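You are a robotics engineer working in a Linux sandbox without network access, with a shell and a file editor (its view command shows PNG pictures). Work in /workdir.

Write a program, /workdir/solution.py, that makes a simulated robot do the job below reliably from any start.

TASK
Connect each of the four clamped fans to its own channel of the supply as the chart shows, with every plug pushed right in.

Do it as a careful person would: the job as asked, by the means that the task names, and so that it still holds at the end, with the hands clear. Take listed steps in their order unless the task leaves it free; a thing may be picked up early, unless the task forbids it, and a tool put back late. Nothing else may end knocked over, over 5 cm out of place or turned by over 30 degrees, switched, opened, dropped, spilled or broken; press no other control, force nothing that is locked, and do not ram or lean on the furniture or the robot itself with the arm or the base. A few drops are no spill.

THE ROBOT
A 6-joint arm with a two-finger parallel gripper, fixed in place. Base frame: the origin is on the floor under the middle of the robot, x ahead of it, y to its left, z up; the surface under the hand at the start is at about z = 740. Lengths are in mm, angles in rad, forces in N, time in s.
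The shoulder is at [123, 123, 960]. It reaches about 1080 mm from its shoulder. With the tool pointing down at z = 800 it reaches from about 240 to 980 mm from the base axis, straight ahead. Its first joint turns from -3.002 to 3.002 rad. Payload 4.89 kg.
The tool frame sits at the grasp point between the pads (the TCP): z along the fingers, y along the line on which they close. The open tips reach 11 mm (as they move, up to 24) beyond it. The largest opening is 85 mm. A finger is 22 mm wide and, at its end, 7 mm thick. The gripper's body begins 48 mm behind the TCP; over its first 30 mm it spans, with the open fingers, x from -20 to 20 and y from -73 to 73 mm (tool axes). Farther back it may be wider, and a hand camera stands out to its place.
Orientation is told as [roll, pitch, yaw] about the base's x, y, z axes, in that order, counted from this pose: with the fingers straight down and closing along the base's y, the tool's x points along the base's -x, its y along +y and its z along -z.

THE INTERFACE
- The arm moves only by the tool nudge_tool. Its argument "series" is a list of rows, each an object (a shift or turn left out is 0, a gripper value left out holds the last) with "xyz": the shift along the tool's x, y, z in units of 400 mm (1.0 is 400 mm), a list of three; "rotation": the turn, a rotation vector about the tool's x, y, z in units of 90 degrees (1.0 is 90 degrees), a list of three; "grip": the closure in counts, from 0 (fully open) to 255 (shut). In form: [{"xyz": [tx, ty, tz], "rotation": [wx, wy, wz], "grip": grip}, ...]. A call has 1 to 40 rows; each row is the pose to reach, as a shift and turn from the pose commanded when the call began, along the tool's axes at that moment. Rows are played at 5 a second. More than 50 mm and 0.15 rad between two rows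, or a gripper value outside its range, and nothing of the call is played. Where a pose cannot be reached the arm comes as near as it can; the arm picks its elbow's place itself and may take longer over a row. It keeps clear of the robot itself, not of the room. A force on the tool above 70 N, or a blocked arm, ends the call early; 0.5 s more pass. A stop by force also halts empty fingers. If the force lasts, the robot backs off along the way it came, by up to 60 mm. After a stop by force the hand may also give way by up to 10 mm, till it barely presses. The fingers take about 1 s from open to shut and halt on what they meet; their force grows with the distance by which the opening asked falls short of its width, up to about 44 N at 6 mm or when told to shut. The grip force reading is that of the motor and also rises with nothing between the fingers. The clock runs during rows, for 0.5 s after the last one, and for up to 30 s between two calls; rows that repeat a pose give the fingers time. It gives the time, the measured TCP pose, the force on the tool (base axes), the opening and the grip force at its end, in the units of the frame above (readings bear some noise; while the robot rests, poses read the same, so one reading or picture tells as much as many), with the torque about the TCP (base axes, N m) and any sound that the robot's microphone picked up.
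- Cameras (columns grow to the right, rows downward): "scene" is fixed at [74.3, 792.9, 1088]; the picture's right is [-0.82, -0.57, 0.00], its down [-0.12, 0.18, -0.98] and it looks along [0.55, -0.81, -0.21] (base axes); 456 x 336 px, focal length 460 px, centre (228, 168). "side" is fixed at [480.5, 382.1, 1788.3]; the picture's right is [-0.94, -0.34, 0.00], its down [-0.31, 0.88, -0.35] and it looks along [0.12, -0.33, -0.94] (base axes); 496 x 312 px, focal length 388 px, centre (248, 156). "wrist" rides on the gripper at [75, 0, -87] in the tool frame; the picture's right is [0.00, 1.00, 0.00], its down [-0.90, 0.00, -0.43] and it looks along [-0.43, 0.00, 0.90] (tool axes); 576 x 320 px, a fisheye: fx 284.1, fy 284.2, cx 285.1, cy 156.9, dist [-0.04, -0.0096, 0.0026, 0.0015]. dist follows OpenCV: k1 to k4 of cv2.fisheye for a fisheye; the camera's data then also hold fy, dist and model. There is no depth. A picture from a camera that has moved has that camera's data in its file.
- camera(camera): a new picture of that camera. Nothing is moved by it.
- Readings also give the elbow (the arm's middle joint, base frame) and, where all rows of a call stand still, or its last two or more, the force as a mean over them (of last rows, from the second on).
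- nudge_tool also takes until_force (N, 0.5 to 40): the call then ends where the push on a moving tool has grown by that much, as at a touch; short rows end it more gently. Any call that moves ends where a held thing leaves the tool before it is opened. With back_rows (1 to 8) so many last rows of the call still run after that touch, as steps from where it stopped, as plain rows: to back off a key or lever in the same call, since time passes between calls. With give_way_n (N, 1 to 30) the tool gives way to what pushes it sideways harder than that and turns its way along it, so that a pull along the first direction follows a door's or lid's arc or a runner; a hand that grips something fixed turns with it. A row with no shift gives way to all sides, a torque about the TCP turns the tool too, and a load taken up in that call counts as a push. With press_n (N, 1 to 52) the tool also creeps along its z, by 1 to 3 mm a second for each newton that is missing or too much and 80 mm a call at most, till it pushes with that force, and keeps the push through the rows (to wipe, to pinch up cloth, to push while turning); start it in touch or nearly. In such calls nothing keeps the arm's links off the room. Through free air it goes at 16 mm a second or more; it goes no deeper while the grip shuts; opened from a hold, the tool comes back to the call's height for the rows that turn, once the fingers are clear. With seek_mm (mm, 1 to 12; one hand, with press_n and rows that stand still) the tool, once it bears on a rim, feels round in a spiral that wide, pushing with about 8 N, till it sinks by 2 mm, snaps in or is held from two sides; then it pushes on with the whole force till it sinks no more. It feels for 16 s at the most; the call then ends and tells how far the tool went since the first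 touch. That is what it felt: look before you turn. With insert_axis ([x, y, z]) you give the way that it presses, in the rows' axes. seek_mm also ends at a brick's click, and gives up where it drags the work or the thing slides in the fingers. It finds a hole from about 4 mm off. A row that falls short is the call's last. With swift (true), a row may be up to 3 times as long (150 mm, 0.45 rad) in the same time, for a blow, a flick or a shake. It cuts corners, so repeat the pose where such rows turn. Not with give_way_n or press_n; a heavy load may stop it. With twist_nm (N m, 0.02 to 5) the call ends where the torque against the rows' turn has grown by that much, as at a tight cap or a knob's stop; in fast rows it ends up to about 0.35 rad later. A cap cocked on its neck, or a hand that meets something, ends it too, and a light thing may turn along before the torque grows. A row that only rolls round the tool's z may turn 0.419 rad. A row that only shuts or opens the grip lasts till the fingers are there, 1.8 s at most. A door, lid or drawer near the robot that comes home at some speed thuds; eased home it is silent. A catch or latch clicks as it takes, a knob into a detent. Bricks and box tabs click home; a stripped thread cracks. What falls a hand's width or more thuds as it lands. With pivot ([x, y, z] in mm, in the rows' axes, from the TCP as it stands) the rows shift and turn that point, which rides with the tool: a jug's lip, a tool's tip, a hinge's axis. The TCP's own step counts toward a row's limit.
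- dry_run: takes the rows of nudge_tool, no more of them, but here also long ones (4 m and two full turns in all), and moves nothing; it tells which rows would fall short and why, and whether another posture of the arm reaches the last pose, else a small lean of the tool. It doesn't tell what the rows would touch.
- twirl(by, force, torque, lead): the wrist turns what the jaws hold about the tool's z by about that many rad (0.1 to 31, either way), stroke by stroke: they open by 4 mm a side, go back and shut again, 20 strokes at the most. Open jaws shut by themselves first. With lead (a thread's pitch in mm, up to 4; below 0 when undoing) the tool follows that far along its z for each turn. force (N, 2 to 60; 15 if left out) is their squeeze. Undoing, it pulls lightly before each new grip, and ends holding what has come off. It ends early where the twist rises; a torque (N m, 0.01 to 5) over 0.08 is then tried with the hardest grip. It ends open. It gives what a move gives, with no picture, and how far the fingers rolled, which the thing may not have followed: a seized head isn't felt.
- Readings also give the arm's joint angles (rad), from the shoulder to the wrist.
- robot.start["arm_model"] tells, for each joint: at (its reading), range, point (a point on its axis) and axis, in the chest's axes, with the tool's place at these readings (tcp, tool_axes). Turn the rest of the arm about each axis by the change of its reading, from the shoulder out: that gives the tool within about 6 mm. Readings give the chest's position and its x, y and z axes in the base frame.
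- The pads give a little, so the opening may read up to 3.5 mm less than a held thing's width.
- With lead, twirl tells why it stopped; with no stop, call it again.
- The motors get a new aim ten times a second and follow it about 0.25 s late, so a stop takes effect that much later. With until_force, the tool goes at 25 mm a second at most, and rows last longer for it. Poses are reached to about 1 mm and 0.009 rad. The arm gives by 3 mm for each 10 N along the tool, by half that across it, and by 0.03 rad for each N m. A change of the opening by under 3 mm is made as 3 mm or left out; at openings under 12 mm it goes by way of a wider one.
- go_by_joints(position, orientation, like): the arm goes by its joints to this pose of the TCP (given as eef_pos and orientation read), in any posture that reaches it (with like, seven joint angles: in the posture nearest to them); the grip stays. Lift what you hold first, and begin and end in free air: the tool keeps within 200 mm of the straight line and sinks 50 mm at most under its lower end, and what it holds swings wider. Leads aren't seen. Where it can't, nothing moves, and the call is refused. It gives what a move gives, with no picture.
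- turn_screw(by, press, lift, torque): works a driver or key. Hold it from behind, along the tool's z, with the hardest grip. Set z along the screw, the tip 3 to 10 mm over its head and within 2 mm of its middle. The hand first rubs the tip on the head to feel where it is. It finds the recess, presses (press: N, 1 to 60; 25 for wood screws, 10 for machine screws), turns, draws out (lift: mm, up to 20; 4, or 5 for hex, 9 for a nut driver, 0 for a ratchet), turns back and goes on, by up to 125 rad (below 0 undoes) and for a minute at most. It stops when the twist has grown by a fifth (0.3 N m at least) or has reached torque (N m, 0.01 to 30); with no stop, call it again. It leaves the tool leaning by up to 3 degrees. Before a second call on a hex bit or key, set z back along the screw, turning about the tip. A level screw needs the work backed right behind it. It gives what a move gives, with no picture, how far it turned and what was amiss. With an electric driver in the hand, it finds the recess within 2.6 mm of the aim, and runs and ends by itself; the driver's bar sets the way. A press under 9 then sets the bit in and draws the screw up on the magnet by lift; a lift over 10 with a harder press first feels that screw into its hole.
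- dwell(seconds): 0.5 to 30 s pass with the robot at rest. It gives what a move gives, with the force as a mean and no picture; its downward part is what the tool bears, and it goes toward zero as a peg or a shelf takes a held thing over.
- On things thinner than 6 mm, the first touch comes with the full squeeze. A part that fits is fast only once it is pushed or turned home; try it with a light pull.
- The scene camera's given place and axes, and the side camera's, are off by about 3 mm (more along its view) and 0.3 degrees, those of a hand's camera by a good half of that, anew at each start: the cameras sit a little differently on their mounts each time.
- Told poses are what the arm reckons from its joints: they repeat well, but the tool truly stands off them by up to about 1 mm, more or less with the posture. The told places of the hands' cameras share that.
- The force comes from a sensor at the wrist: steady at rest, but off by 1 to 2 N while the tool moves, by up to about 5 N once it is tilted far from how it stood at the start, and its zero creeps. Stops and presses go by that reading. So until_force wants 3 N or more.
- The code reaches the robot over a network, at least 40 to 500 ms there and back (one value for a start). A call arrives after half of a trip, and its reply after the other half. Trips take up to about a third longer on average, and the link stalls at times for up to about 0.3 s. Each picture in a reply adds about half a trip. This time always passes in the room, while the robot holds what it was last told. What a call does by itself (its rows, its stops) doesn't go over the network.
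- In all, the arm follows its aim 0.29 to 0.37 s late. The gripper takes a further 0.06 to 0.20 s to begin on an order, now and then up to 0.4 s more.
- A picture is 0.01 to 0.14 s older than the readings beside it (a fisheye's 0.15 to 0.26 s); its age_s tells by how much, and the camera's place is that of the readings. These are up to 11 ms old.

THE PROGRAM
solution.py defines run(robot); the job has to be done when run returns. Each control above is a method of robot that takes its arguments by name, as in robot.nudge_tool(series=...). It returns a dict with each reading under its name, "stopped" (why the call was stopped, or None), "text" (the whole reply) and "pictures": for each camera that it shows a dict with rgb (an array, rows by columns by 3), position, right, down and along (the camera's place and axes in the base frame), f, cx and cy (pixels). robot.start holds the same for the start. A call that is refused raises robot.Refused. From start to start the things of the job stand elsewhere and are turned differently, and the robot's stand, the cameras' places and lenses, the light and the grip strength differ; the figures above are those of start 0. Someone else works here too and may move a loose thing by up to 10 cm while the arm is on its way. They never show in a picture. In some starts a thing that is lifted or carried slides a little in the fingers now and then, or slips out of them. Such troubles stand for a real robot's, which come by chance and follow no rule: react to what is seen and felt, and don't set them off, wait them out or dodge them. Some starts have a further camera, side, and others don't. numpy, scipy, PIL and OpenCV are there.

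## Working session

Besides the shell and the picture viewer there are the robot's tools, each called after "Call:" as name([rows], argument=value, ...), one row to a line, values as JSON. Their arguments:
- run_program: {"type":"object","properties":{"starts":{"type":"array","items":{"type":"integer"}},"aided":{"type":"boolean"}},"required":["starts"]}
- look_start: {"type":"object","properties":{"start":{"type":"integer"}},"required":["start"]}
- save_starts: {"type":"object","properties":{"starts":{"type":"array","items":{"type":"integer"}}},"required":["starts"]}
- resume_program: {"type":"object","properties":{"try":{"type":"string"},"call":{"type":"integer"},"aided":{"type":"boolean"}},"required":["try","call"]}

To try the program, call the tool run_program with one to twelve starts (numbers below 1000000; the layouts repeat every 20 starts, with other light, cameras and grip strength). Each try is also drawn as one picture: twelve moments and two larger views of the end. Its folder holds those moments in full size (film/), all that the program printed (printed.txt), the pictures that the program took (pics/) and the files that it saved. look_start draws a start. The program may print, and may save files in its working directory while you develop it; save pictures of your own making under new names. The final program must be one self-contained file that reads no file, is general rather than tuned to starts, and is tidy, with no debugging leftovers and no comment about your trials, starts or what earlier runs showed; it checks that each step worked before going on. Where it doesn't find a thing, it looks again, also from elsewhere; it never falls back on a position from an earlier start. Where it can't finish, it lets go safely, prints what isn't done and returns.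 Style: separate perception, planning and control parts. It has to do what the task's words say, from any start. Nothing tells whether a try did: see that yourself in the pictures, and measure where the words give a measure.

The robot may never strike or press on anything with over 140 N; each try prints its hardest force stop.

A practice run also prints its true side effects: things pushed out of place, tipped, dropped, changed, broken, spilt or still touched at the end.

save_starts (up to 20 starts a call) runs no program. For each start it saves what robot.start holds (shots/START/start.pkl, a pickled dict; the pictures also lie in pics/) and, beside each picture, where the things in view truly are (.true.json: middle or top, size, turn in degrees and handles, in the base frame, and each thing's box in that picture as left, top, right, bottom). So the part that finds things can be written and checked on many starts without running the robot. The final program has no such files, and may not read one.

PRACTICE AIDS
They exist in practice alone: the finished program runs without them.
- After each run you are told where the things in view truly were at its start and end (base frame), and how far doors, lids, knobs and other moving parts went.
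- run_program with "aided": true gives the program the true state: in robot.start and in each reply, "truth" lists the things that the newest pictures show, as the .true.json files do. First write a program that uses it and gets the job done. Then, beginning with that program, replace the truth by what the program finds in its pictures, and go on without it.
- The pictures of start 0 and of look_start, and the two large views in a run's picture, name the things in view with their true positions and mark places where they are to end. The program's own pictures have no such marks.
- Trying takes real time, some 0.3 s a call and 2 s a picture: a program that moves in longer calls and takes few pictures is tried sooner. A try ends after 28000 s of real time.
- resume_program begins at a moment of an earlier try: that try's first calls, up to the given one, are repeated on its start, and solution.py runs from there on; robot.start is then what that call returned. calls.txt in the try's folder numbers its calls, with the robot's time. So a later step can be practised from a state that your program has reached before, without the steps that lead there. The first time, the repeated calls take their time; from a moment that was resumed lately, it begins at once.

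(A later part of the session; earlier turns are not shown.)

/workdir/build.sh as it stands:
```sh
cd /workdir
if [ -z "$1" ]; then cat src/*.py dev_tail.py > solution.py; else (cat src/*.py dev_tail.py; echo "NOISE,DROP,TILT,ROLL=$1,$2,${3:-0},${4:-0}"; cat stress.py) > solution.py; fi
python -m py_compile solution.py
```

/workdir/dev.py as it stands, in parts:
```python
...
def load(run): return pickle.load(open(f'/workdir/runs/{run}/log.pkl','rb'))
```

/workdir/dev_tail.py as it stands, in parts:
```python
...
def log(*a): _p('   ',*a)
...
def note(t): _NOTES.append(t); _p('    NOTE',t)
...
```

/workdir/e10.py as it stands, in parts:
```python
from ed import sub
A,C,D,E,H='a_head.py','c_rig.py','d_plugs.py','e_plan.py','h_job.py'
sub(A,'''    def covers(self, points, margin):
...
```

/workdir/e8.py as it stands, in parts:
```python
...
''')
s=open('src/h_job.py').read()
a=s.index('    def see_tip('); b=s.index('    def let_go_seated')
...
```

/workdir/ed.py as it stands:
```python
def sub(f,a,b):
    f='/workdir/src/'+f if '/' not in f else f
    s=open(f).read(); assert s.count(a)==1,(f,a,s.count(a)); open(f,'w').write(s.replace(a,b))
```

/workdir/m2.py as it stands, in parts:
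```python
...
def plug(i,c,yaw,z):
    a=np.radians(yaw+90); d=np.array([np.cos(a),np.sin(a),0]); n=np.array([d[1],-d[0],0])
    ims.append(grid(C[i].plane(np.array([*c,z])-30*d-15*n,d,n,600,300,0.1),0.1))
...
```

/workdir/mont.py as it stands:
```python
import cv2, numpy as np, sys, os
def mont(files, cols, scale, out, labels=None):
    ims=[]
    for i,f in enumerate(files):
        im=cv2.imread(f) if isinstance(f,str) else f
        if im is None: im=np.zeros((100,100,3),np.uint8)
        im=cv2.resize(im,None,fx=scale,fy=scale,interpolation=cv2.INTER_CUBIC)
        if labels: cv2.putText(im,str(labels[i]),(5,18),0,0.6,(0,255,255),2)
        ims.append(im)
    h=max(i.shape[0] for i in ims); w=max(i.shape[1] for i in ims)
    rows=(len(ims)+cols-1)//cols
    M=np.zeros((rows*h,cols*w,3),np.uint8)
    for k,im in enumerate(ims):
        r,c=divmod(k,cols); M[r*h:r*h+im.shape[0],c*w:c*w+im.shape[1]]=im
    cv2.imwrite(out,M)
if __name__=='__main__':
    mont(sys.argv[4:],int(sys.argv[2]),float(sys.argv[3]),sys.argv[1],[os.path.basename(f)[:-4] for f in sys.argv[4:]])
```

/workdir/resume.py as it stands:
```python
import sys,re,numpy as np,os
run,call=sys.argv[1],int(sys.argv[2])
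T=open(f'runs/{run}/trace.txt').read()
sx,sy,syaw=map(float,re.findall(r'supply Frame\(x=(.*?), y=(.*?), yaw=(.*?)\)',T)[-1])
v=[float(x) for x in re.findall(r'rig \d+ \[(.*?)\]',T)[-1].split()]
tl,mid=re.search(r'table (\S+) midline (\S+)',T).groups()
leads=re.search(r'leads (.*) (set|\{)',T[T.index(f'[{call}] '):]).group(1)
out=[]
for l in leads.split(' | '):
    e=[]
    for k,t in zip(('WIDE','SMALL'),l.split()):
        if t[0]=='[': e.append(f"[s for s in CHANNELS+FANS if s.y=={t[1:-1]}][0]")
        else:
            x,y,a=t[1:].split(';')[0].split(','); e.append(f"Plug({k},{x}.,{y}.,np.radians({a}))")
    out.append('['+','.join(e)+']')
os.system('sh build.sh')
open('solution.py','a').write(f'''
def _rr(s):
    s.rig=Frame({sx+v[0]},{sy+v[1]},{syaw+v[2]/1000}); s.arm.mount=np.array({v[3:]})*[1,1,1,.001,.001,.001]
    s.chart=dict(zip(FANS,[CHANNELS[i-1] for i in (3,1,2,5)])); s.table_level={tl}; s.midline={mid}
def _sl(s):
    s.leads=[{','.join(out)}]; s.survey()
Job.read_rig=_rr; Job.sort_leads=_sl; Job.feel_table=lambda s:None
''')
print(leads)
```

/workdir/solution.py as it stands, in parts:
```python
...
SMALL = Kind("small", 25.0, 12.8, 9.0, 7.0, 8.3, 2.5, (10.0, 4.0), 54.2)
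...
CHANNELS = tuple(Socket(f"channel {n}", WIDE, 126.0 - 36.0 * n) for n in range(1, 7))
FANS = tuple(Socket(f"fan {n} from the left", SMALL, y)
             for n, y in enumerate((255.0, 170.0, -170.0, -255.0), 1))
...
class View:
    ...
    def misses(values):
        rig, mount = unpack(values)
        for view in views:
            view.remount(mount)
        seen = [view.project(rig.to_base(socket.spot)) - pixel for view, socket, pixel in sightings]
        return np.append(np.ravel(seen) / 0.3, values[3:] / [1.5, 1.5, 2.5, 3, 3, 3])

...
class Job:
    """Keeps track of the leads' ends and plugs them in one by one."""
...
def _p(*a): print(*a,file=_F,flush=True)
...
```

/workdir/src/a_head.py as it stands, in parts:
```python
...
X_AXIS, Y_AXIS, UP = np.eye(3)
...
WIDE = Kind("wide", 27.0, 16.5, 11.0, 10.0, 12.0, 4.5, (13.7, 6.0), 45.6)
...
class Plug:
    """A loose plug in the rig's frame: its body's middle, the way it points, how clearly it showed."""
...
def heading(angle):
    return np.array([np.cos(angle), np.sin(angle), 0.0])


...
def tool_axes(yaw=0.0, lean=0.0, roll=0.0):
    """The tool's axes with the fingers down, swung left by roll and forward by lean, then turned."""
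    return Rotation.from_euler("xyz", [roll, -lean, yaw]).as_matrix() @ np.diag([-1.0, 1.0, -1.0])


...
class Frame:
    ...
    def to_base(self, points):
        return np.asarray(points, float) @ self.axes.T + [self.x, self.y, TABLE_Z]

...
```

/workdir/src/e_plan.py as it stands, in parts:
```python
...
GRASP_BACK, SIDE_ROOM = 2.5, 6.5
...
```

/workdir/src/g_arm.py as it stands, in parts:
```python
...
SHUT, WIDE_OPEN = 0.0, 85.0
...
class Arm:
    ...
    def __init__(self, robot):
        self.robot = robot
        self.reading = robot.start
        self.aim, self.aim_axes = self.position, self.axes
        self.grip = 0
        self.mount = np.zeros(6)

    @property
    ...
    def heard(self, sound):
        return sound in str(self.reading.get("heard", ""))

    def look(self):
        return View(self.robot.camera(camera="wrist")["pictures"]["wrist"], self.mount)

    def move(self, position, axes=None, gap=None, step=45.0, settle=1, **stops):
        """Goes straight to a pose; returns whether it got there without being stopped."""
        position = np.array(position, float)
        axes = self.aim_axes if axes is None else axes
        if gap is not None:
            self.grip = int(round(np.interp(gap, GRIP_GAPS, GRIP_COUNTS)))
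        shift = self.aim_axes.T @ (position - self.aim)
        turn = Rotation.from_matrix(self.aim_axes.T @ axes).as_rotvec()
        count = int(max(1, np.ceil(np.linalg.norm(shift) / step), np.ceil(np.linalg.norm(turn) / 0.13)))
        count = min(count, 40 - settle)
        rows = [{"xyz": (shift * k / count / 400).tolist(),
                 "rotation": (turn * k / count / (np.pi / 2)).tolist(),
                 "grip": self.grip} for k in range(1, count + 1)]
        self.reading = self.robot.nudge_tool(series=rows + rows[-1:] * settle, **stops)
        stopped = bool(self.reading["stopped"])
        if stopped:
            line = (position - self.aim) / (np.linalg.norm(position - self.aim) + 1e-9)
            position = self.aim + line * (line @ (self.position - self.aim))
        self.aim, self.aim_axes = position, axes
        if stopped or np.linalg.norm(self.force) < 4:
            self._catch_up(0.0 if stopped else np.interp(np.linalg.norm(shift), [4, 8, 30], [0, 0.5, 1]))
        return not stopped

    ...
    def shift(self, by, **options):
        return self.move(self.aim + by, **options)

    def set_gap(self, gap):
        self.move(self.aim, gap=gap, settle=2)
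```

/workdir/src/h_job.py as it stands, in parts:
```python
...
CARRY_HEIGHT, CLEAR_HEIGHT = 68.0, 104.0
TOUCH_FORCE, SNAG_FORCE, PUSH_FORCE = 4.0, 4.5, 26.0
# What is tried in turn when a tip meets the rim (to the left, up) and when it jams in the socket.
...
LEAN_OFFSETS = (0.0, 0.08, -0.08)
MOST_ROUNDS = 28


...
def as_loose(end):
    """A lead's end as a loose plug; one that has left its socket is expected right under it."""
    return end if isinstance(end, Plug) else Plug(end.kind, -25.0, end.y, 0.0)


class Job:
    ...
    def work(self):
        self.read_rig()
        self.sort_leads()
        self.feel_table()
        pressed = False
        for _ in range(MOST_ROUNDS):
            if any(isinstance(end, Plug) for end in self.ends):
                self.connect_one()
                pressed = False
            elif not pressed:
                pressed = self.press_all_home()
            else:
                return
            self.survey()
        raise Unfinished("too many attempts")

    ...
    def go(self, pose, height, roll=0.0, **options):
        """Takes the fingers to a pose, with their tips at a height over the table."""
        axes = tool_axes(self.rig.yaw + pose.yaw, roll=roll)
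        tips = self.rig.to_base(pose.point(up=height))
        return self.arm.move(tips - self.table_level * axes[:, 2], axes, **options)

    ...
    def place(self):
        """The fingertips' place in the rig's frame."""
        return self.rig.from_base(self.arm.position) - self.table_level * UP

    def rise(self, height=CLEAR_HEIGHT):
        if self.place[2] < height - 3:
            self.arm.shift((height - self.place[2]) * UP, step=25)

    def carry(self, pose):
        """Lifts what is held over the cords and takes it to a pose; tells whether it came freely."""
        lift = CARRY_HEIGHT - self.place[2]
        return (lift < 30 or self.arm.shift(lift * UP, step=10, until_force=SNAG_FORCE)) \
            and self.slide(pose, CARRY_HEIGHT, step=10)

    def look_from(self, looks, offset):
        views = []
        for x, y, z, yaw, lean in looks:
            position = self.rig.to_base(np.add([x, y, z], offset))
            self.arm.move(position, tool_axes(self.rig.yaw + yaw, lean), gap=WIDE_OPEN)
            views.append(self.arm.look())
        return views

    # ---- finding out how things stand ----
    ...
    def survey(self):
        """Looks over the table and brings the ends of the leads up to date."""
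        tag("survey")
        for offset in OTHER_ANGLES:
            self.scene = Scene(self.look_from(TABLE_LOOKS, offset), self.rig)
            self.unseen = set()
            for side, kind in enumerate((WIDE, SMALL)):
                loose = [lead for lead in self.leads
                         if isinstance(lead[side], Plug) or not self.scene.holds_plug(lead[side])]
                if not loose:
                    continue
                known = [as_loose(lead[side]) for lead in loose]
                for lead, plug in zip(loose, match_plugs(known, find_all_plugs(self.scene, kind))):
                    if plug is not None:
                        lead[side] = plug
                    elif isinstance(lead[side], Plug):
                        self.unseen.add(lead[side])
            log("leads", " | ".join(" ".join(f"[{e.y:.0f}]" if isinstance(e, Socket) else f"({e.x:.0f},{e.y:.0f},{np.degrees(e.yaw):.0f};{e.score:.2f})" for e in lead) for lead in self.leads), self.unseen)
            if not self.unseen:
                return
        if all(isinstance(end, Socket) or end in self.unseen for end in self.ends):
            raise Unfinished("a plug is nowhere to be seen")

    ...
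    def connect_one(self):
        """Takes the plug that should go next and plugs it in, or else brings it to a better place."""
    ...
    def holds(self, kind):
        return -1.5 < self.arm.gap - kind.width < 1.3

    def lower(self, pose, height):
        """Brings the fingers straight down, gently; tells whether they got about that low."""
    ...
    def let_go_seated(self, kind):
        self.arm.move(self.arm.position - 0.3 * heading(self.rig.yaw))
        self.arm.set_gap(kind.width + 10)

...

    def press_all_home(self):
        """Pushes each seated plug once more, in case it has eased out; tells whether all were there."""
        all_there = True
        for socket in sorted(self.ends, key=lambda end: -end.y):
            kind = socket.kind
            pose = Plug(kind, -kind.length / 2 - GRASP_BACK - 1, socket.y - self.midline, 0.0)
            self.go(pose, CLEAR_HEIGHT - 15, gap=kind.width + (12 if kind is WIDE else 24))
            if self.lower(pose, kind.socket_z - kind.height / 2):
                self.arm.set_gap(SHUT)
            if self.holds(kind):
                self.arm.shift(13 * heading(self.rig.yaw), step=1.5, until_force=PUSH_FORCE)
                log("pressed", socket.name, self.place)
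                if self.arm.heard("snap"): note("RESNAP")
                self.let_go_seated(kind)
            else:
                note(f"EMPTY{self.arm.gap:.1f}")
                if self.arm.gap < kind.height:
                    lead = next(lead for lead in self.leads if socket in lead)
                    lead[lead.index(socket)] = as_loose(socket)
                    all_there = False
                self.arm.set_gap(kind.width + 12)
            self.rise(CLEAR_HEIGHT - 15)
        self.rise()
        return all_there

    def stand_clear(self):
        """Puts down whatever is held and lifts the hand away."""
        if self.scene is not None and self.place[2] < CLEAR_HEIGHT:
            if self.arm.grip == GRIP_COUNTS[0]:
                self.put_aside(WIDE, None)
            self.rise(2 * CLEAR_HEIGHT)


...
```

```bash
cd /workdir && cut -c1-170 runs/041_start212/trace.txt runs/042_start212/trace.txt; python - <<'E'
import pickle,cv2,numpy as np,glob
from mont import *
ims=[];lab=[]
for r in ('041','042'):
    L=pickle.load(open(f'runs/{r}_start212/log.pkl','rb'))
    for l in L:
        ims.append(np.clip(255*(l['pic']['rgb'][:,60:516,::-1]/255.)**0.7,0,255).astype(np.uint8)); lab.append(r+l['name'])
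    for l in L:
        ims.append(cv2.imread(f"runs/{r}_start212/sc_{l['name']}.png")[:320]); lab.append(r+l['name'])
mont(ims,3,1.0,'v/a.png',lab)
E
```

```text
[1] t=432.0 [623.8, 119.3, 866.6] [0.002, -0.003, 0.832] F[4.1, -0.7, -2.3] gap 26.5  
    a [ 4.1 -0.7 -2.3]
[2] pic 0 a
[3] t=434.1 [648.3, 114.8, 866.8] [0.004, -0.004, 0.833] F[0.9, 0.3, -0.5] gap 25.9  
[4] t=435.7 [648.3, 114.9, 866.8] [0.004, -0.004, 0.833] F[0.5, 0.6, -1.1] gap 25.9  
    b0 [ 0.5  0.6 -1.1]
[5] pic 1 b0
[6] t=441.0 [648.5, 114.9, 966.3] [0.004, -0.004, 0.833] F[1.7, -0.4, -1.2] gap 25.9  
[7] t=442.5 [648.6, 115.0, 966.3] [0.004, -0.004, 0.833] F[1.6, 0.2, -1.3] gap 25.9  
    c [ 1.6  0.2 -1.3]
[8] pic 2 c
[1] t=524.4 [603.9, 108.7, 867.0] [-0.009, -0.007, 0.719] F[5.0, -1.6, -3.0] gap 26.8  
    a [ 5.  -1.6 -3. ]
[2] pic 0 a
[3] t=526.5 [625.8, 101.1, 866.9] [-0.007, -0.005, 0.718] F[1.3, 0.2, -1.3] gap 25.9  
[4] t=528.1 [625.8, 101.1, 867.0] [-0.007, -0.005, 0.718] F[1.2, 0.5, -1.3] gap 25.9  
    b0 [ 1.2  0.5 -1.3]
[5] pic 1 b0
[6] t=533.5 [626.3, 100.8, 966.7] [-0.007, -0.005, 0.718] F[1.5, 0.7, -0.3] gap 25.9  
[7] t=535.1 [626.3, 100.8, 966.6] [-0.007, -0.005, 0.718] F[1.5, 1.0, -0.5] gap 25.9  
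    c [ 1.5  1.  -0.5]
[8] pic 2 c
```

View /workdir/v/a.png

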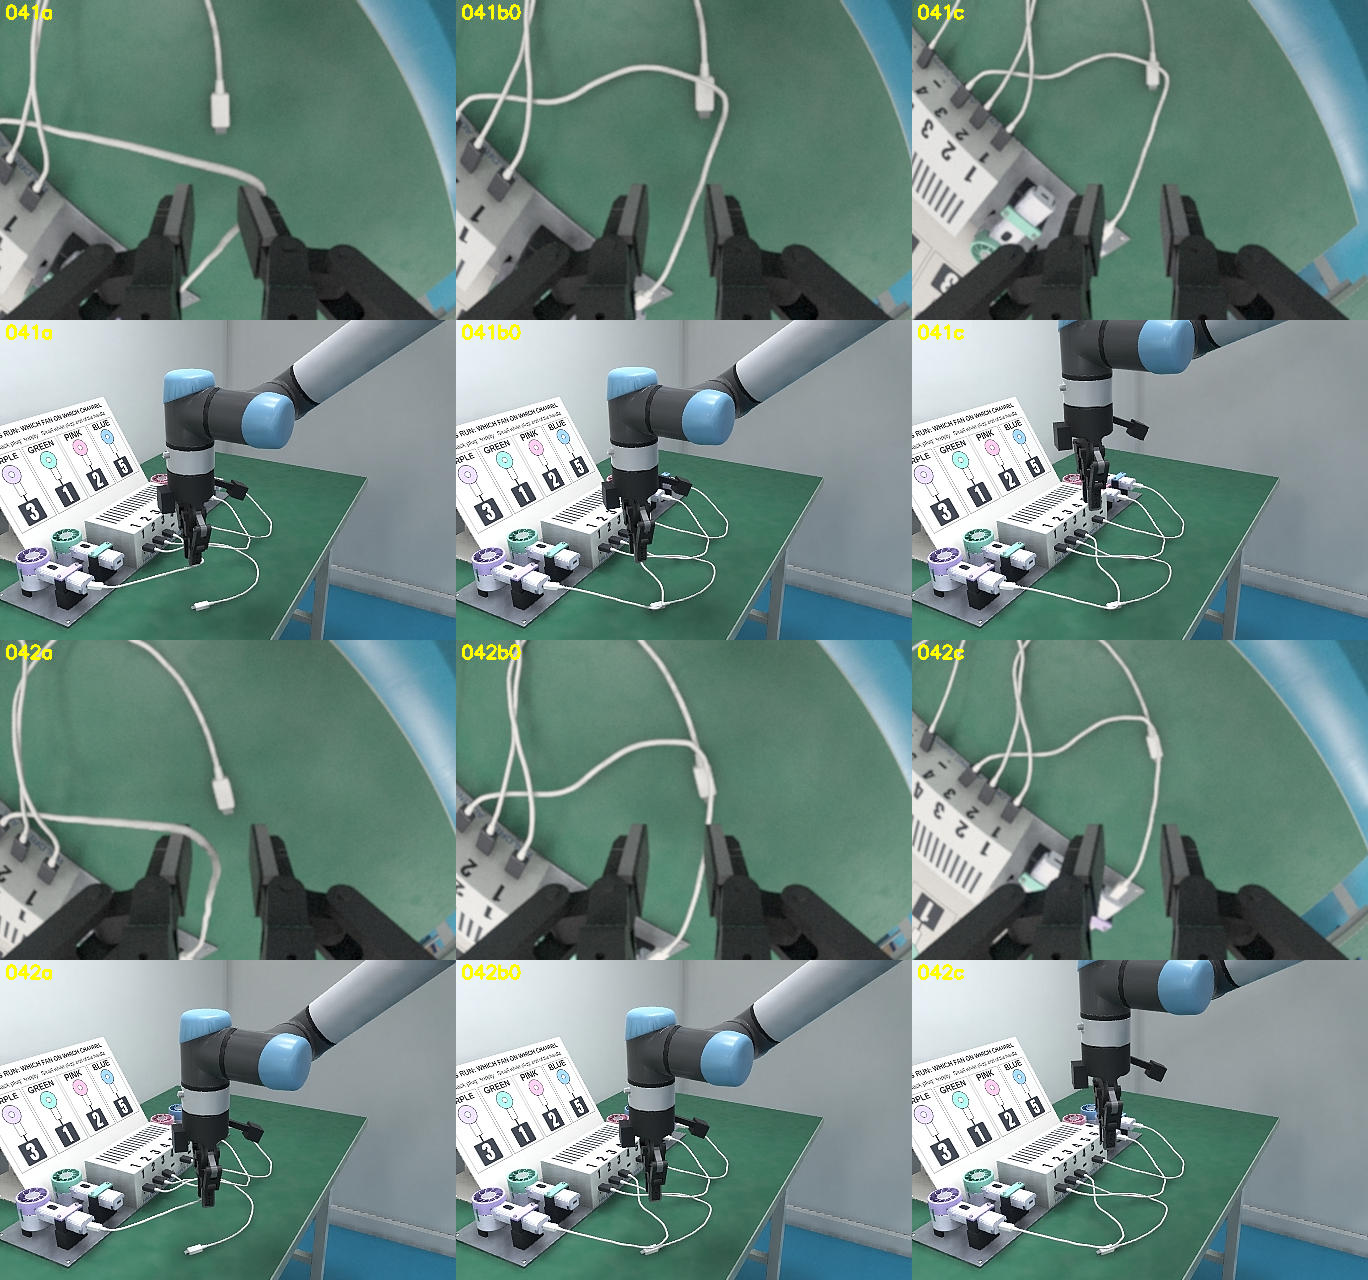

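```bash
cd /workdir && cp -r src src_bak2 && python - <<'E'
from ed import sub
sub('g_arm.py','''        self.mount = np.zeros(6)
''','''        self.mount, self.idle_force = np.zeros(6), np.zeros(3)
        self.pops = 0
''')
sub('g_arm.py','''        stopped = bool(self.reading["stopped"])
''','''        self.pops += self.heard("pop")
        stopped = bool(self.reading["stopped"])
''')
sub('h_job.py','''    def rise(self, height=CLEAR_HEIGHT):
        if self.place[2] < height - 3:
            self.arm.shift((height - self.place[2]) * UP, step=25)
''','''    def rise(self, height=CLEAR_HEIGHT):
        """Lifts the hand. A taut cord that comes up with a finger is given slack, so that it drops."""
        self.arm.shift(max(0.0, height - self.place[2]) * UP, step=25, settle=3)
        for _ in range(3):
            pull = (self.arm.force - self.arm.idle_force) * [1, 1, 0]
            if np.linalg.norm(pull) < CORD_PULL:
                return
            note(f"SLACK{np.linalg.norm(pull):.1f}")
            self.arm.shift(25 * pull / np.linalg.norm(pull), step=5, settle=3, until_force=2 * SNAG_FORCE)
''')
sub('h_job.py','TOUCH_FORCE, SNAG_FORCE, PUSH_FORCE = 4.0, 4.5, 26.0','CORD_PULL, TOUCH_FORCE, SNAG_FORCE, PUSH_FORCE = 1.7, 4.0, 4.5, 26.0')
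sub('h_job.py','''        views = []
        for x, y, z, yaw, lean in looks:
            position = self.rig.to_base(np.add([x, y, z], offset))
            self.arm.move(position, tool_axes(self.rig.yaw + yaw, lean), gap=WIDE_OPEN)
            views.append(self.arm.look())
        return views
''','''        views, forces = [], []
        for x, y, z, yaw, lean in looks:
            position = self.rig.to_base(np.add([x, y, z], offset))
            self.arm.move(position, tool_axes(self.rig.yaw + yaw, lean), gap=WIDE_OPEN)
            views.append(self.arm.look())
            forces.append(self.arm.force)
        self.arm.idle_force = np.mean(forces, axis=0)
        return views
''')
sub('h_job.py','''                    if plug is not None:
                        lead[side] = plug
                    elif isinstance(lead[side], Plug):
                        self.unseen.add(lead[side])
''','''                    was_loose = isinstance(lead[side], Plug)
                    if plug is not None and (was_loose or plug.score > CLEARLY_SEEN):
                        lead[side] = plug
                    elif was_loose:
                        self.unseen.add(lead[side])
''')
sub('h_job.py','MOST_ROUNDS = 28\n','CLEARLY_SEEN = 0.85\nMOST_ROUNDS = 32\n')
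sub('h_job.py','''        pressed = False
        for _ in range(MOST_ROUNDS):
            if any(isinstance(end, Plug) for end in self.ends):
                self.connect_one()
                pressed = False
            elif not pressed:
                pressed = self.press_all_home()
            else:
                return
            self.survey()
''','''        pressed = set()
        for _ in range(MOST_ROUNDS):
            pops = self.arm.pops
            if any(isinstance(end, Plug) for end in self.ends):
                self.connect_one()
                pressed.clear()
            elif unpressed := sorted(set(self.ends) - pressed, key=lambda socket: -socket.y):
                pressed.update(socket for socket in unpressed if self.press_home(socket))
                self.rise()
            else:
                return
            self.survey()
            if self.arm.pops > pops:
                pressed.clear()
''')
import re
s=open('src/h_job.py').read()
a=s.index('    def press_all_home(self):'); b=s.index('    def stand_clear(self):')
s=s[:a]+'''    def press_home(self, socket):
        """Sets a seated plug straight and pushes it once more; tells whether it is right in."""
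        kind, home = socket.kind, False
        opening = kind.width + (18 if kind is WIDE else 24)
        pose = Plug(kind, -kind.length / 2 - GRASP_BACK - 1, socket.y - self.midline, 0.0)
        self.go(pose, CLEAR_HEIGHT - 15, gap=opening)
        if self.lower(pose, kind.socket_z - kind.height / 2):
            self.arm.set_gap(SHUT)
        if self.holds(kind):
            home = not self.arm.shift(16 * heading(self.rig.yaw), step=1.5, until_force=PUSH_FORCE)
            log("pressed", socket.name, self.place, home)
            if self.arm.heard("snap"): note("RESNAP")
            if not home: note("NOTHOME")
            self.let_go_seated(kind)
        else:
            note(f"EMPTY{self.arm.gap:.1f}")
            if self.arm.gap < kind.height:
                lead = next(lead for lead in self.leads if socket in lead)
                lead[lead.index(socket)] = as_loose(socket)
            self.arm.set_gap(opening)
        self.rise(CLEAR_HEIGHT - 15)
        return home

'''+s[b:]
open('src/h_job.py','w').write(s)
E
grep -h -B1 "pressed" runs/03[789]*/trace.txt runs/040*/trace.txt | grep -v "^--" | cut -c1-190 | head -40; grep -h -B1 "pressed" runs/03[789]*/trace.txt runs/040*/trace.txt | grep "^\[" | grep -vc stopped; grep -h -B1 "pressed" runs/03[789]*/trace.txt runs/040*/trace.txt | grep -o "row [0-9]*" | sort | uniq -c
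```

```text
[250] t=498.6 [824.5, 255.2, 813.0] [-0.002, 0.016, -0.002] F[-4.0, -1.8, 1.9] gap 12.7  stopped in row 8: the force on the tool changed by as much as was aske
    pressed fan 1 from the left [-15.57 254.14  50.  ]
[258] t=513.1 [823.9, 169.9, 812.7] [-0.004, 0.012, -0.001] F[-2.0, 0.7, 0.7] gap 12.7  stopped in row 8: the force on the tool changed by as much as was aske
    pressed fan 2 from the left [-16.13 168.84  49.7 ]
[266] t=528.8 [823.6, 89.9, 802.5] [-0.004, 0.01, 0.0] F[-1.7, 0.4, 0.5] gap 16.8  stopped in row 8: the force on the tool changed by as much as was aske
    pressed channel 1 [-16.4   88.84  39.5 ]
[274] t=543.9 [823.9, 54.2, 802.1] [0.0, 0.014, 0.0] F[-2.0, 0.7, 0.2] gap 16.8  stopped in row 8: the force on the tool changed by as much as was aske
    pressed channel 2 [-16.08  53.14  39.1 ]
[282] t=558.9 [823.5, 17.8, 803.1] [-0.003, 0.014, 0.0] F[-2.8, 1.3, 0.3] gap 16.8  stopped in row 8: the force on the tool changed by as much as was aske
    pressed channel 3 [-16.46  16.74  40.1 ]
[290] t=573.9 [823.0, -54.6, 802.9] [0.0, 0.009, -0.002] F[-2.7, 0.8, 0.1] gap 16.8  stopped in row 8: the force on the tool changed by as much as was aske
    pressed channel 5 [-16.93 -55.66  39.9 ]
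[298] t=589.0 [824.7, -170.1, 813.4] [-0.005, 0.01, -0.002] F[-2.1, 0.2, 1.1] gap 12.7  stopped in row 8: the force on the tool changed by as much as was aske
    pressed fan 3 from the left [ -15.18 -171.16   50.4 ]
[306] t=603.8 [823.7, -255.4, 812.9] [-0.004, 0.009, -0.003] F[-2.3, 0.0, 0.2] gap 12.7  stopped in row 8: the force on the tool changed by as much as was aske
    pressed fan 4 from the left [ -16.14 -256.46   49.9 ]
[248] t=456.3 [773.4, 205.3, 813.5] [-0.002, 0.038, 0.0] F[-2.9, -1.0, 0.8] gap 12.8  stopped in row 8: the force on the tool changed by as much as was aske
    pressed fan 1 from the left [-15.77 255.73  49.7 ]
[256] t=472.2 [773.7, 120.4, 814.1] [0.0, -0.002, 0.0] F[-3.1, -0.5, 0.8] gap 12.8  stopped in row 8: the force on the tool changed by as much as was aske
    pressed fan 2 from the left [-15.52 170.83  50.3 ]
[264] t=486.5 [773.5, 39.9, 803.3] [0.002, -0.007, -0.002] F[-0.5, -0.6, 0.8] gap 16.7  stopped in row 8: the force on the tool changed by as much as was aske
    pressed channel 1 [-15.78  90.33  39.5 ]
[272] t=499.9 [772.5, 3.9, 803.2] [-0.002, -0.002, -0.002] F[-1.5, -0.4, 0.4] gap 16.7  stopped in row 8: the force on the tool changed by as much as was aske
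    pressed channel 2 [-16.8   54.33  39.4 ]
[280] t=513.7 [773.1, -32.0, 803.4] [0.002, -0.002, -0.004] F[-0.8, -0.1, 0.2] gap 16.7  stopped in row 8: the force on the tool changed by as much as was aske
    pressed channel 3 [-16.22  18.43  39.6 ]
[288] t=527.6 [773.2, -104.3, 803.8] [0.003, 0.0, -0.002] F[-0.8, 0.2, 0.4] gap 16.7  stopped in row 8: the force on the tool changed by as much as was aske
    pressed channel 5 [-16.17 -53.87  40.  ]
[296] t=541.3 [774.0, -220.1, 813.5] [0.002, -0.002, -0.002] F[-0.2, -1.0, 0.4] gap 12.8  stopped in row 8: the force on the tool changed by as much as was aske
    pressed fan 3 from the left [ -15.45 -169.68   49.7 ]
[304] t=555.2 [774.6, -305.2, 813.2] [0.004, 0.002, -0.002] F[-2.3, -1.3, 0.2] gap 12.8  stopped in row 8: the force on the tool changed by as much as was aske
    pressed fan 4 from the left [ -14.9  -254.78   49.4 ]
[316] t=668.0 [874.7, 155.0, 813.4] [0.0, 0.012, 0.002] F[-0.9, 0.8, 0.7] gap 12.8  stopped in row 7: the force on the tool changed by as much as was aske
    pressed fan 1 from the left [-15.27 253.74  49.6 ]
[324] t=685.2 [875.0, 70.2, 814.1] [0.005, 0.016, 0.002] F[-1.0, 0.4, 1.5] gap 12.8  stopped in row 8: the force on the tool changed by as much as was aske
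    pressed fan 2 from the left [-14.94 168.94  50.3 ]
[332] t=702.7 [873.6, -10.1, 804.1] [0.003, 0.008, 0.0] F[-0.1, 0.3, 0.5] gap 16.8  stopped in row 8: the force on the tool changed by as much as was aske
    pressed channel 1 [-16.31  88.64  40.3 ]
[340] t=718.5 [874.2, -45.9, 803.0] [0.0, 0.012, -0.002] F[-0.2, -0.6, 1.2] gap 16.8  stopped in row 8: the force on the tool changed by as much as was aske
    pressed channel 2 [-15.7   52.84  39.2 ]
0
     16 row 7
     77 row 8
      3 row 9
```

```bash
cd /workdir && python resume.py 038_start212 212 && cat >> solution.py <<'E'
def _sl2(s):
    t=s.arm.reading['t']; _p('t',t)
    if t>520:   # state after the second pop
        s.leads=[[CHANNELS[2],FANS[0]],[CHANNELS[1],FANS[2]],[CHANNELS[0],Plug(SMALL,-170.,163.,np.radians(54))],[CHANNELS[4],FANS[3]]]
        s.survey()
    else:
        _sl(s)
        if t>400: s.misses[2,1]=3
Job.sort_leads=_sl2
E
grep -n "^\[21[23]\]" runs/038_start212/trace.txt | cut -c1-40
```

```text
[18] [255] | [54] [-170] | [90] (-175,158,48;0.90) | [-54] [-255]
275:[212] t=398.6 [775.2, 204.6, 867.5] 
276:[213] t=401.7 [742.5, -220.8, 1039.3
```

Call:
resume_program(try="038_start212", call=212)

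```text
start 212: the program ran to its end; ended at 816 s after 222 calls; force stops 1, the hardest at 70 N; side effects: none; picture: runs/043_start212/film.png
truly, at the start (base frame, mm): charging lead middle [526.0, 17.0, 744.0]; wide plug middle [648.0, 32.0, 746.0], turned -61.0 degrees; small plug middle [612.0, 109.0, 744.0], turned -63.0 degrees; charging lead middle [617.0, 15.0, 745.0]; wide plug middle [742.0, 13.0, 745.0], turned -73.0 degrees; small plug middle [714.0, 92.0, 744.0], turned -71.0 degrees; charging lead middle [609.0, -62.0, 745.0]; wide plug middle [731.0, -88.0, 745.0], turned -120.0 degrees; small plug middle [686.0, -158.0, 744.0], turned -123.0 degrees; charging lead middle [506.0, -232.0, 742.0]; wide plug middle [592.0, -141.0, 745.0], turned -63.0 degrees; small plug middle [630.0, -216.0, 744.0], turned -63.0 degrees
truly, at the end (base frame, mm): charging lead middle [670.0, 72.0, 765.0]; wide plug middle [775.0, 40.0, 786.0], turned -90.0 degrees; small plug middle [775.0, 120.0, 794.0], turned -90.0 degrees; charging lead middle [686.0, 88.0, 763.0]; wide plug middle [775.0, -32.0, 785.0], turned -90.0 degrees; small plug middle [775.0, 205.0, 794.0], turned -90.0 degrees; charging lead middle [679.0, -90.0, 763.0]; wide plug middle [775.0, 4.0, 785.0], turned -90.0 degrees; small plug middle [775.0, -220.0, 794.0], turned -90.0 degrees; charging lead middle [669.0, -205.0, 765.0]; wide plug middle [775.0, -104.0, 786.0], turned -90.0 degrees; small plug middle [775.0, -305.0, 794.0], turned -90.0 degrees; channel chart middle [1071.0, -50.0, 873.0], turned -90.0 degrees
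All four fans are connected as the chart shows.
real 515 cpu 28
s170 land36,-16FR0:0.23 ONTOP SLACK3.0 s170 land0,32R36:0.68 GAP2.9 s170 land-0,8R0:0.04 MISS12.3 f5.4 p0 ASKEW s170 HAUL SLACK4.2 s170 ok8.1 EMPTY34.0
```

Call:
resume_program(try="038_start212", call=213)

```text
start 212: the program ran to its end; ended at 741 s after 199 calls; force stops 0; side effects: none; picture: runs/044_start212/film.png
truly, at the start (base frame, mm): charging lead middle [526.0, 17.0, 744.0]; wide plug middle [648.0, 32.0, 746.0], turned -61.0 degrees; small plug middle [612.0, 109.0, 744.0], turned -63.0 degrees; charging lead middle [617.0, 15.0, 745.0]; wide plug middle [742.0, 13.0, 745.0], turned -73.0 degrees; small plug middle [714.0, 92.0, 744.0], turned -71.0 degrees; charging lead middle [609.0, -62.0, 745.0]; wide plug middle [731.0, -88.0, 745.0], turned -120.0 degrees; small plug middle [686.0, -158.0, 744.0], turned -123.0 degrees; charging lead middle [506.0, -232.0, 742.0]; wide plug middle [592.0, -141.0, 745.0], turned -63.0 degrees; small plug middle [630.0, -216.0, 744.0], turned -63.0 degrees
truly, at the end (base frame, mm): charging lead middle [675.0, 43.0, 763.0]; wide plug middle [775.0, 40.0, 785.0], turned -90.0 degrees; small plug middle [775.0, 120.0, 794.0], turned -90.0 degrees; charging lead middle [680.0, 92.0, 763.0]; wide plug middle [775.0, -32.0, 785.0], turned -90.0 degrees; small plug middle [775.0, 205.0, 794.0], turned -90.0 degrees; charging lead middle [675.0, -100.0, 762.0]; wide plug middle [775.0, 4.0, 785.0], turned -90.0 degrees; small plug middle [775.0, -220.0, 794.0], turned -90.0 degrees; charging lead middle [669.0, -206.0, 765.0]; wide plug middle [775.0, -104.0, 786.0], turned -90.0 degrees; small plug middle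 [775.0, -305.0, 794.0], turned -90.0 degrees; channel chart middle [1071.0, -50.0, 873.0], turned -90.0 degrees
All four fans are connected as the chart shows.
real 303 cpu 11
s170 HAUL s170 ok7.3 EMPTY34.0 EMPTY34.0 EMPTY34.0 EMPTY34.4 EMPTY34.4
```

Call:
resume_program(try="038_start212", call=284)

```text
start 212: the program ran to its end; ended at 858 s after 193 calls; force stops 0; side effects: none; picture: runs/045_start212/film.png
truly, at the start (base frame, mm): charging lead middle [526.0, 17.0, 744.0]; wide plug middle [648.0, 32.0, 746.0], turned -61.0 degrees; small plug middle [612.0, 109.0, 744.0], turned -63.0 degrees; charging lead middle [617.0, 15.0, 745.0]; wide plug middle [742.0, 13.0, 745.0], turned -73.0 degrees; small plug middle [714.0, 92.0, 744.0], turned -71.0 degrees; charging lead middle [609.0, -62.0, 745.0]; wide plug middle [731.0, -88.0, 745.0], turned -120.0 degrees; small plug middle [686.0, -158.0, 744.0], turned -123.0 degrees; charging lead middle [506.0, -232.0, 742.0]; wide plug middle [592.0, -141.0, 745.0], turned -63.0 degrees; small plug middle [630.0, -216.0, 744.0], turned -63.0 degrees
truly, at the end (base frame, mm): charging lead middle [675.0, 40.0, 764.0]; wide plug middle [775.0, 40.0, 785.0], turned -90.0 degrees; small plug middle [775.0, 120.0, 794.0], turned -90.0 degrees; charging lead middle [682.0, 91.0, 771.0]; wide plug middle [775.0, -32.0, 785.0], turned -90.0 degrees; small plug middle [775.0, 205.0, 794.0], turned -90.0 degrees; charging lead middle [673.0, -103.0, 763.0]; wide plug middle [775.0, 4.0, 785.0], turned -90.0 degrees; small plug middle [775.0, -220.0, 794.0], turned -90.0 degrees; charging lead middle [669.0, -206.0, 765.0]; wide plug middle [775.0, -104.0, 786.0], turned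 -90.0 degrees; small plug middle [775.0, -305.0, 794.0], turned -90.0 degrees; channel chart middle [1071.0, -50.0, 873.0], turned -90.0 degrees
All four fans are connected as the chart shows.
real 289 cpu 17
s255 ok7.4 s170 LOST s170 land12,0R0:0.06 ok8.2 EMPTY34.0 EMPTY34.7
```

```bash
cd /workdir && grep -B5 -A1 "EMPTY" runs/044_start212/trace.txt | cut -c1-150 | head -60; echo; grep -n -A48 "land-0,8R0" runs/043_start212/trace.txt | cut -c1-190; grep -n "70\b.*N\|above\|blocked" runs/043_start212/trace.txt | cut -c1-200
```

```text
[74] t=542.3 [771.8, 40.7, 851.5] [0.002, -0.002, 0.0] F[1.7, 0.5, -1.9] gap 34.0  
[75] t=545.9 [772.5, 38.6, 811.2] [0.002, -0.002, 0.0] F[1.7, 0.4, -0.5] gap 34.0  
[76] t=547.5 [771.6, 39.6, 806.8] [0.0, -0.002, 0.0] F[1.5, 0.1, 0.1] gap 34.0  stopped in row 5: the force on the tool changed by as much as was aske
    stopped at [-17.5   89.57  43.6 ]
[77] t=548.7 [771.7, 39.6, 808.1] [0.002, -0.002, 0.0] F[1.2, 0.1, 0.0] gap 34.0  
    NOTE EMPTY34.0
[78] t=550.1 [771.7, 39.6, 808.1] [0.002, -0.002, 0.0] F[0.9, 0.2, -0.1] gap 34.0  
--
[80] t=553.0 [772.7, 3.6, 852.7] [0.002, -0.002, 0.0] F[1.2, 0.7, -1.5] gap 34.0  
[81] t=555.7 [771.8, 3.6, 811.2] [0.002, -0.002, 0.0] F[-0.1, 0.3, -0.3] gap 34.0  
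[82] t=557.2 [771.6, 3.7, 806.6] [0.002, -0.002, 0.0] F[0.9, 0.3, 0.0] gap 34.0  stopped in row 5: the force on the tool changed by as much as was ask
    stopped at [-17.49  53.67  43.4 ]
[83] t=558.4 [771.5, 3.8, 808.0] [0.002, -0.002, 0.0] F[1.2, 0.3, -0.9] gap 34.0  
    NOTE EMPTY34.0
[84] t=559.8 [771.5, 3.8, 808.0] [0.002, -0.002, 0.0] F[1.1, 0.4, -0.3] gap 34.0  
--
[137] t=650.7 [772.0, 4.0, 852.2] [0.0, -0.002, -0.002] F[1.0, 1.1, -0.9] gap 34.0  
[138] t=653.4 [772.4, 3.6, 811.0] [0.0, -0.002, -0.002] F[1.9, 0.4, -0.7] gap 34.0  
[139] t=654.9 [772.5, 3.7, 807.2] [0.0, -0.002, -0.002] F[1.6, 0.5, 0.3] gap 34.0  stopped in row 4: the force on the tool changed by as much as was a
    stopped at [-16.59  53.67  44.  ]
[140] t=656.1 [772.6, 3.8, 808.0] [0.0, -0.002, -0.002] F[1.7, 1.1, -0.6] gap 34.0  
    NOTE EMPTY34.0
[141] t=657.4 [772.6, 3.8, 808.0] [0.0, -0.002, -0.002] F[1.8, 0.5, -0.7] gap 34.0  
--
[152] t=672.1 [772.0, 4.4, 852.7] [0.0, -0.002, 0.0] F[1.1, 0.8, -0.1] gap 34.4  
[153] t=674.9 [772.5, 4.0, 811.4] [0.0, -0.002, 0.0] F[1.7, 0.6, 0.1] gap 34.4  
[154] t=676.6 [772.6, 3.6, 807.0] [0.0, -0.002, 0.0] F[1.0, 0.4, -0.5] gap 34.4  stopped in row 5: the force on the tool changed by as much as was ask
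    stopped at [-16.49  53.57  43.8 ]
[155] t=677.7 [772.6, 3.5, 808.0] [0.0, -0.002, 0.0] F[1.7, 0.3, -0.3] gap 34.4  
    NOTE EMPTY34.4
[156] t=679.1 [772.6, 3.5, 808.0] [0.0, -0.002, 0.0] F[1.5, 0.5, -0.6] gap 34.4  
--
[167] t=693.9 [772.7, 4.4, 852.2] [0.0, 0.001, 0.003] F[1.4, 0.0, -0.8] gap 34.4  
[168] t=696.7 [772.5, 3.6, 811.2] [-0.002, 0.0, 0.003] F[0.7, -0.1, -0.7] gap 34.4  
[169] t=698.2 [772.6, 3.6, 807.0] [0.0, 0.0, 0.003] F[1.7, 0.3, -0.1] gap 34.4  stopped in row 4: the force on the tool changed by as much as was aske
    stopped at [-16.49  53.57  43.8 ]
[170] t=699.3 [772.4, 3.7, 808.1] [-0.002, 0.0, 0.003] F[1.2, 0.1, -1.0] gap 34.4  
    NOTE EMPTY34.4
[171] t=700.7 [772.5, 3.7, 808.1] [-0.002, 0.0, 0.003] F[1.4, 0.1, -0.5] gap 34.4  

67:    NOTE land-0,8R0:0.04
68-[49] t=490.3 [606.6, 110.2, 856.8] [-0.002, -0.007, 0.876] F[1.3, 1.1, -0.2] gap 0.0  
69-[50] t=494.2 [606.7, 110.2, 782.3] [-0.002, -0.005, 0.876] F[1.2, 0.0, -0.5] gap 0.0  
70-[51] t=496.2 [606.7, 110.4, 774.7] [-0.002, -0.007, 0.876] F[1.1, 0.7, 1.4] gap 0.0  
71-[52] t=497.5 [612.2, 105.2, 774.9] [-0.002, -0.007, 0.876] F[0.4, 0.7, 0.9] gap 0.0  
72-[53] t=499.6 [612.1, 105.1, 773.9] [-0.002, -0.007, 0.876] F[0.9, 0.0, -0.6] gap 25.9  
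73-[54] t=501.8 [612.2, 105.2, 763.9] [-0.002, -0.007, 0.876] F[0.8, 0.2, -0.6] gap 25.9  
74-[55] t=503.8 [612.4, 105.1, 764.2] [-0.004, -0.007, 0.876] F[1.5, -0.1, -0.1] gap 12.8  
75-[56] pic 15 held
76-    tip [-24.    0.3  19.7] height 1.0
77-[57] t=507.6 [612.0, 105.0, 830.7] [-0.004, -0.007, 0.876] F[1.2, -0.3, -1.0] gap 12.8  
78-[58] t=511.3 [680.9, 120.3, 830.9] [-0.003, -0.003, 0.006] F[1.1, 0.0, -1.1] gap 13.1  
79-[59] pic 16 stage
80-    tip [-24.     0.3   20.24]
81-[60] t=513.8 [750.4, 120.3, 815.3] [-0.003, -0.003, 0.006] F[0.7, -0.1, -0.9] gap 12.8  
82-[61] pic 17 pre
83-[62] t=515.5 [760.4, 119.4, 814.8] [-0.003, -0.003, 0.006] F[0.7, 0.2, -0.8] gap 12.8  
84-    aim [-0.    0.29  0.26] err [-4.67 -0.54  0.14]
85-[63] t=520.9 [777.5, 120.3, 815.2] [-0.003, 0.005, 0.005] F[-13.6, -1.0, 2.9] gap 12.8  
86-    NOTE MISS12.3
87-[64] t=522.6 [764.2, 119.9, 815.4] [-0.003, -0.004, 0.005] F[1.7, 0.9, -0.7] gap 12.8  
88-[65] t=526.9 [680.6, 120.5, 830.2] [-0.003, -0.004, 0.005] F[2.0, 0.4, -1.2] gap 12.8  
89-[66] pic 18 stage
90-    tip [-24.     0.3   11.38]
91-[67] t=529.4 [753.8, 123.2, 806.2] [0.0, -0.007, -0.004] F[1.1, 0.9, -1.3] gap 12.8  
92-[68] t=534.4 [770.4, 123.3, 804.9] [0.0, -0.007, -0.004] F[0.2, 0.5, -1.2] gap 12.8  stopped in row 21: the force on the tool changed by as much as was ask
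93-    NOTE f5.4
94-[69] t=536.1 [755.7, 123.6, 805.6] [0.0, -0.007, -0.004] F[2.2, 0.9, -1.4] gap 12.8  
95-    tip [-18.69   0.3    6.16] pitch 0.0
96-    NOTE p0
97-    NOTE ASKEW
98-[70] t=540.4 [699.5, 118.6, 830.4] [0.0, -0.007, -0.004] F[1.5, 0.2, -1.5] gap 12.8  
99-[71] t=543.8 [698.7, 117.6, 773.9] [0.0, -0.007, -0.004] F[2.0, 1.1, -0.7] gap 12.8  
100-[72] t=545.8 [699.7, 118.2, 767.1] [0.0, -0.007, -0.004] F[1.0, 0.4, 0.4] gap 12.8  stopped in row 6: the force on the tool changed by as much as was aske
101-    stopped at [-89.43 168.14   3.9 ]
102-[73] t=547.0 [699.7, 118.1, 767.7] [0.0, -0.007, -0.004] F[1.2, 0.8, -0.6] gap 12.8  
103-[74] t=548.5 [699.8, 118.1, 767.9] [0.0, -0.007, -0.004] F[1.0, 0.3, -0.7] gap 25.6  
104-[75] t=550.7 [698.9, 117.8, 866.7] [0.0, -0.007, -0.004] F[1.7, 0.5, -1.2] gap 25.6  
105-[76] t=553.6 [741.6, -220.1, 1040.3] [0.002, 0.243, 0.0] F[2.4, 0.4, -0.5] gap 84.8  
106-[77] pic 19 survey
107-[78] t=555.7 [534.4, -218.6, 1081.3] [0.0, 0.04, 0.0] F[1.6, 0.8, -1.3] gap 84.8  
108-[79] pic 20 survey
109-[80] t=558.4 [534.4, 119.6, 1083.6] [0.0, 0.042, 0.0] F[1.2, -0.1, -1.1] gap 84.8  
110-[81] pic 21 survey
111-[82] t=560.6 [744.1, 119.3, 1040.9] [0.003, 0.239, 0.002] F[1.1, 0.3, -0.2] gap 84.8  
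112-[83] pic 22 survey
113-    leads [18] [255] | [54] [-170] | [90] (-86,168,18;1.01) | [-54] [-255] set()
114-    plan [(0.53, 2, 1, 170.0)]
115-[84] t=566.4 [728.2, 125.5, 867.9] [0.0, -0.005, 0.312] F[1.0, 1.0, -0.4] gap 0.0  
49:[36] t=467.9 [612.8, 106.7, 772.4] [-0.007, -0.002, 0.838] F[-1.7, 0.2, 10.6] gap 2.9  stopped in row 1: the force on the tool passed its limit at 70 N (the 
```

```bash
cd /workdir && sed -n 34,56p runs/043_start212/trace.txt | cut -c1-210; python - <<'E'
import pickle,cv2,numpy as np,glob
from mont import *
L=pickle.load(open('runs/043_start212/log.pkl','rb'))
idx=[9,14,15,16,17,18]
mont([np.clip(255*(L[i]['pic']['rgb'][60:320,185:385,::-1]/255.)**0.7,0,255).astype(np.uint8) for i in idx],3,2.4,'v/a.png',[f"{i} {L[i]['name']}" for i in idx])
E
```

```text
[26] t=445.4 [744.3, 120.0, 1040.9] [0.0, 0.246, 0.005] F[1.5, 0.1, -1.3] gap 85.1  
[27] pic 8 survey
    leads [18] [255] | [54] [-170] | [90] (-175,158,48;0.98) | [-54] [-255] set()
    plan [(0.74, 2, 1, 170.0)]
[28] t=452.0 [632.4, 126.8, 867.3] [-0.003, -0.003, 0.839] F[1.4, 0.2, -1.0] gap 0.0  
[29] pic 9 hover
    take Plug(kind=small, x=-175.0, y=158.5, yaw=0.8377580409572785, score=1.2462083101272583) to fan 2 from the left turn 0.0 bump 0.0
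    NOTE s170
    NOTE land0,32R36:0.68
[30] t=454.1 [588.4, 128.1, 856.7] [-0.004, -0.004, 0.838] F[1.1, 0.5, -1.4] gap 0.0  
[31] t=457.9 [588.4, 128.1, 789.5] [-0.002, -0.002, 0.838] F[1.5, 0.0, -0.7] gap 0.0  
[32] t=459.9 [589.1, 127.9, 781.3] [-0.002, -0.002, 0.838] F[1.0, 0.9, -1.1] gap 0.0  
[33] t=462.4 [612.8, 106.5, 780.4] [-0.002, -0.002, 0.839] F[1.3, 0.5, -0.4] gap 0.0  
[34] t=464.4 [612.6, 106.3, 780.9] [-0.002, -0.002, 0.838] F[0.8, 0.2, -1.0] gap 25.9  
[35] t=466.7 [612.7, 106.8, 767.4] [-0.002, -0.002, 0.838] F[1.1, 0.3, -0.4] gap 25.9  
[36] t=467.9 [612.8, 106.7, 772.4] [-0.007, -0.002, 0.838] F[-1.7, 0.2, 10.6] gap 2.9  stopped in row 1: the force on the tool passed its limit at 70 N (the 
    NOTE GAP2.9
[37] t=470.1 [612.9, 106.6, 772.5] [-0.005, -0.002, 0.838] F[1.3, 0.7, 0.2] gap 25.9  
[38] t=472.2 [612.5, 106.5, 862.5] [-0.005, -0.002, 0.838] F[1.1, 0.7, -1.4] gap 25.9  
[39] t=475.0 [743.4, -219.9, 1040.6] [-0.002, 0.246, 0.0] F[1.2, -0.3, -1.1] gap 85.1  
[40] pic 10 survey
[41] t=477.1 [534.2, -219.5, 1081.9] [-0.002, 0.044, 0.0] F[1.2, -0.6, -1.0] gap 85.1  
[42] pic 11 survey
```

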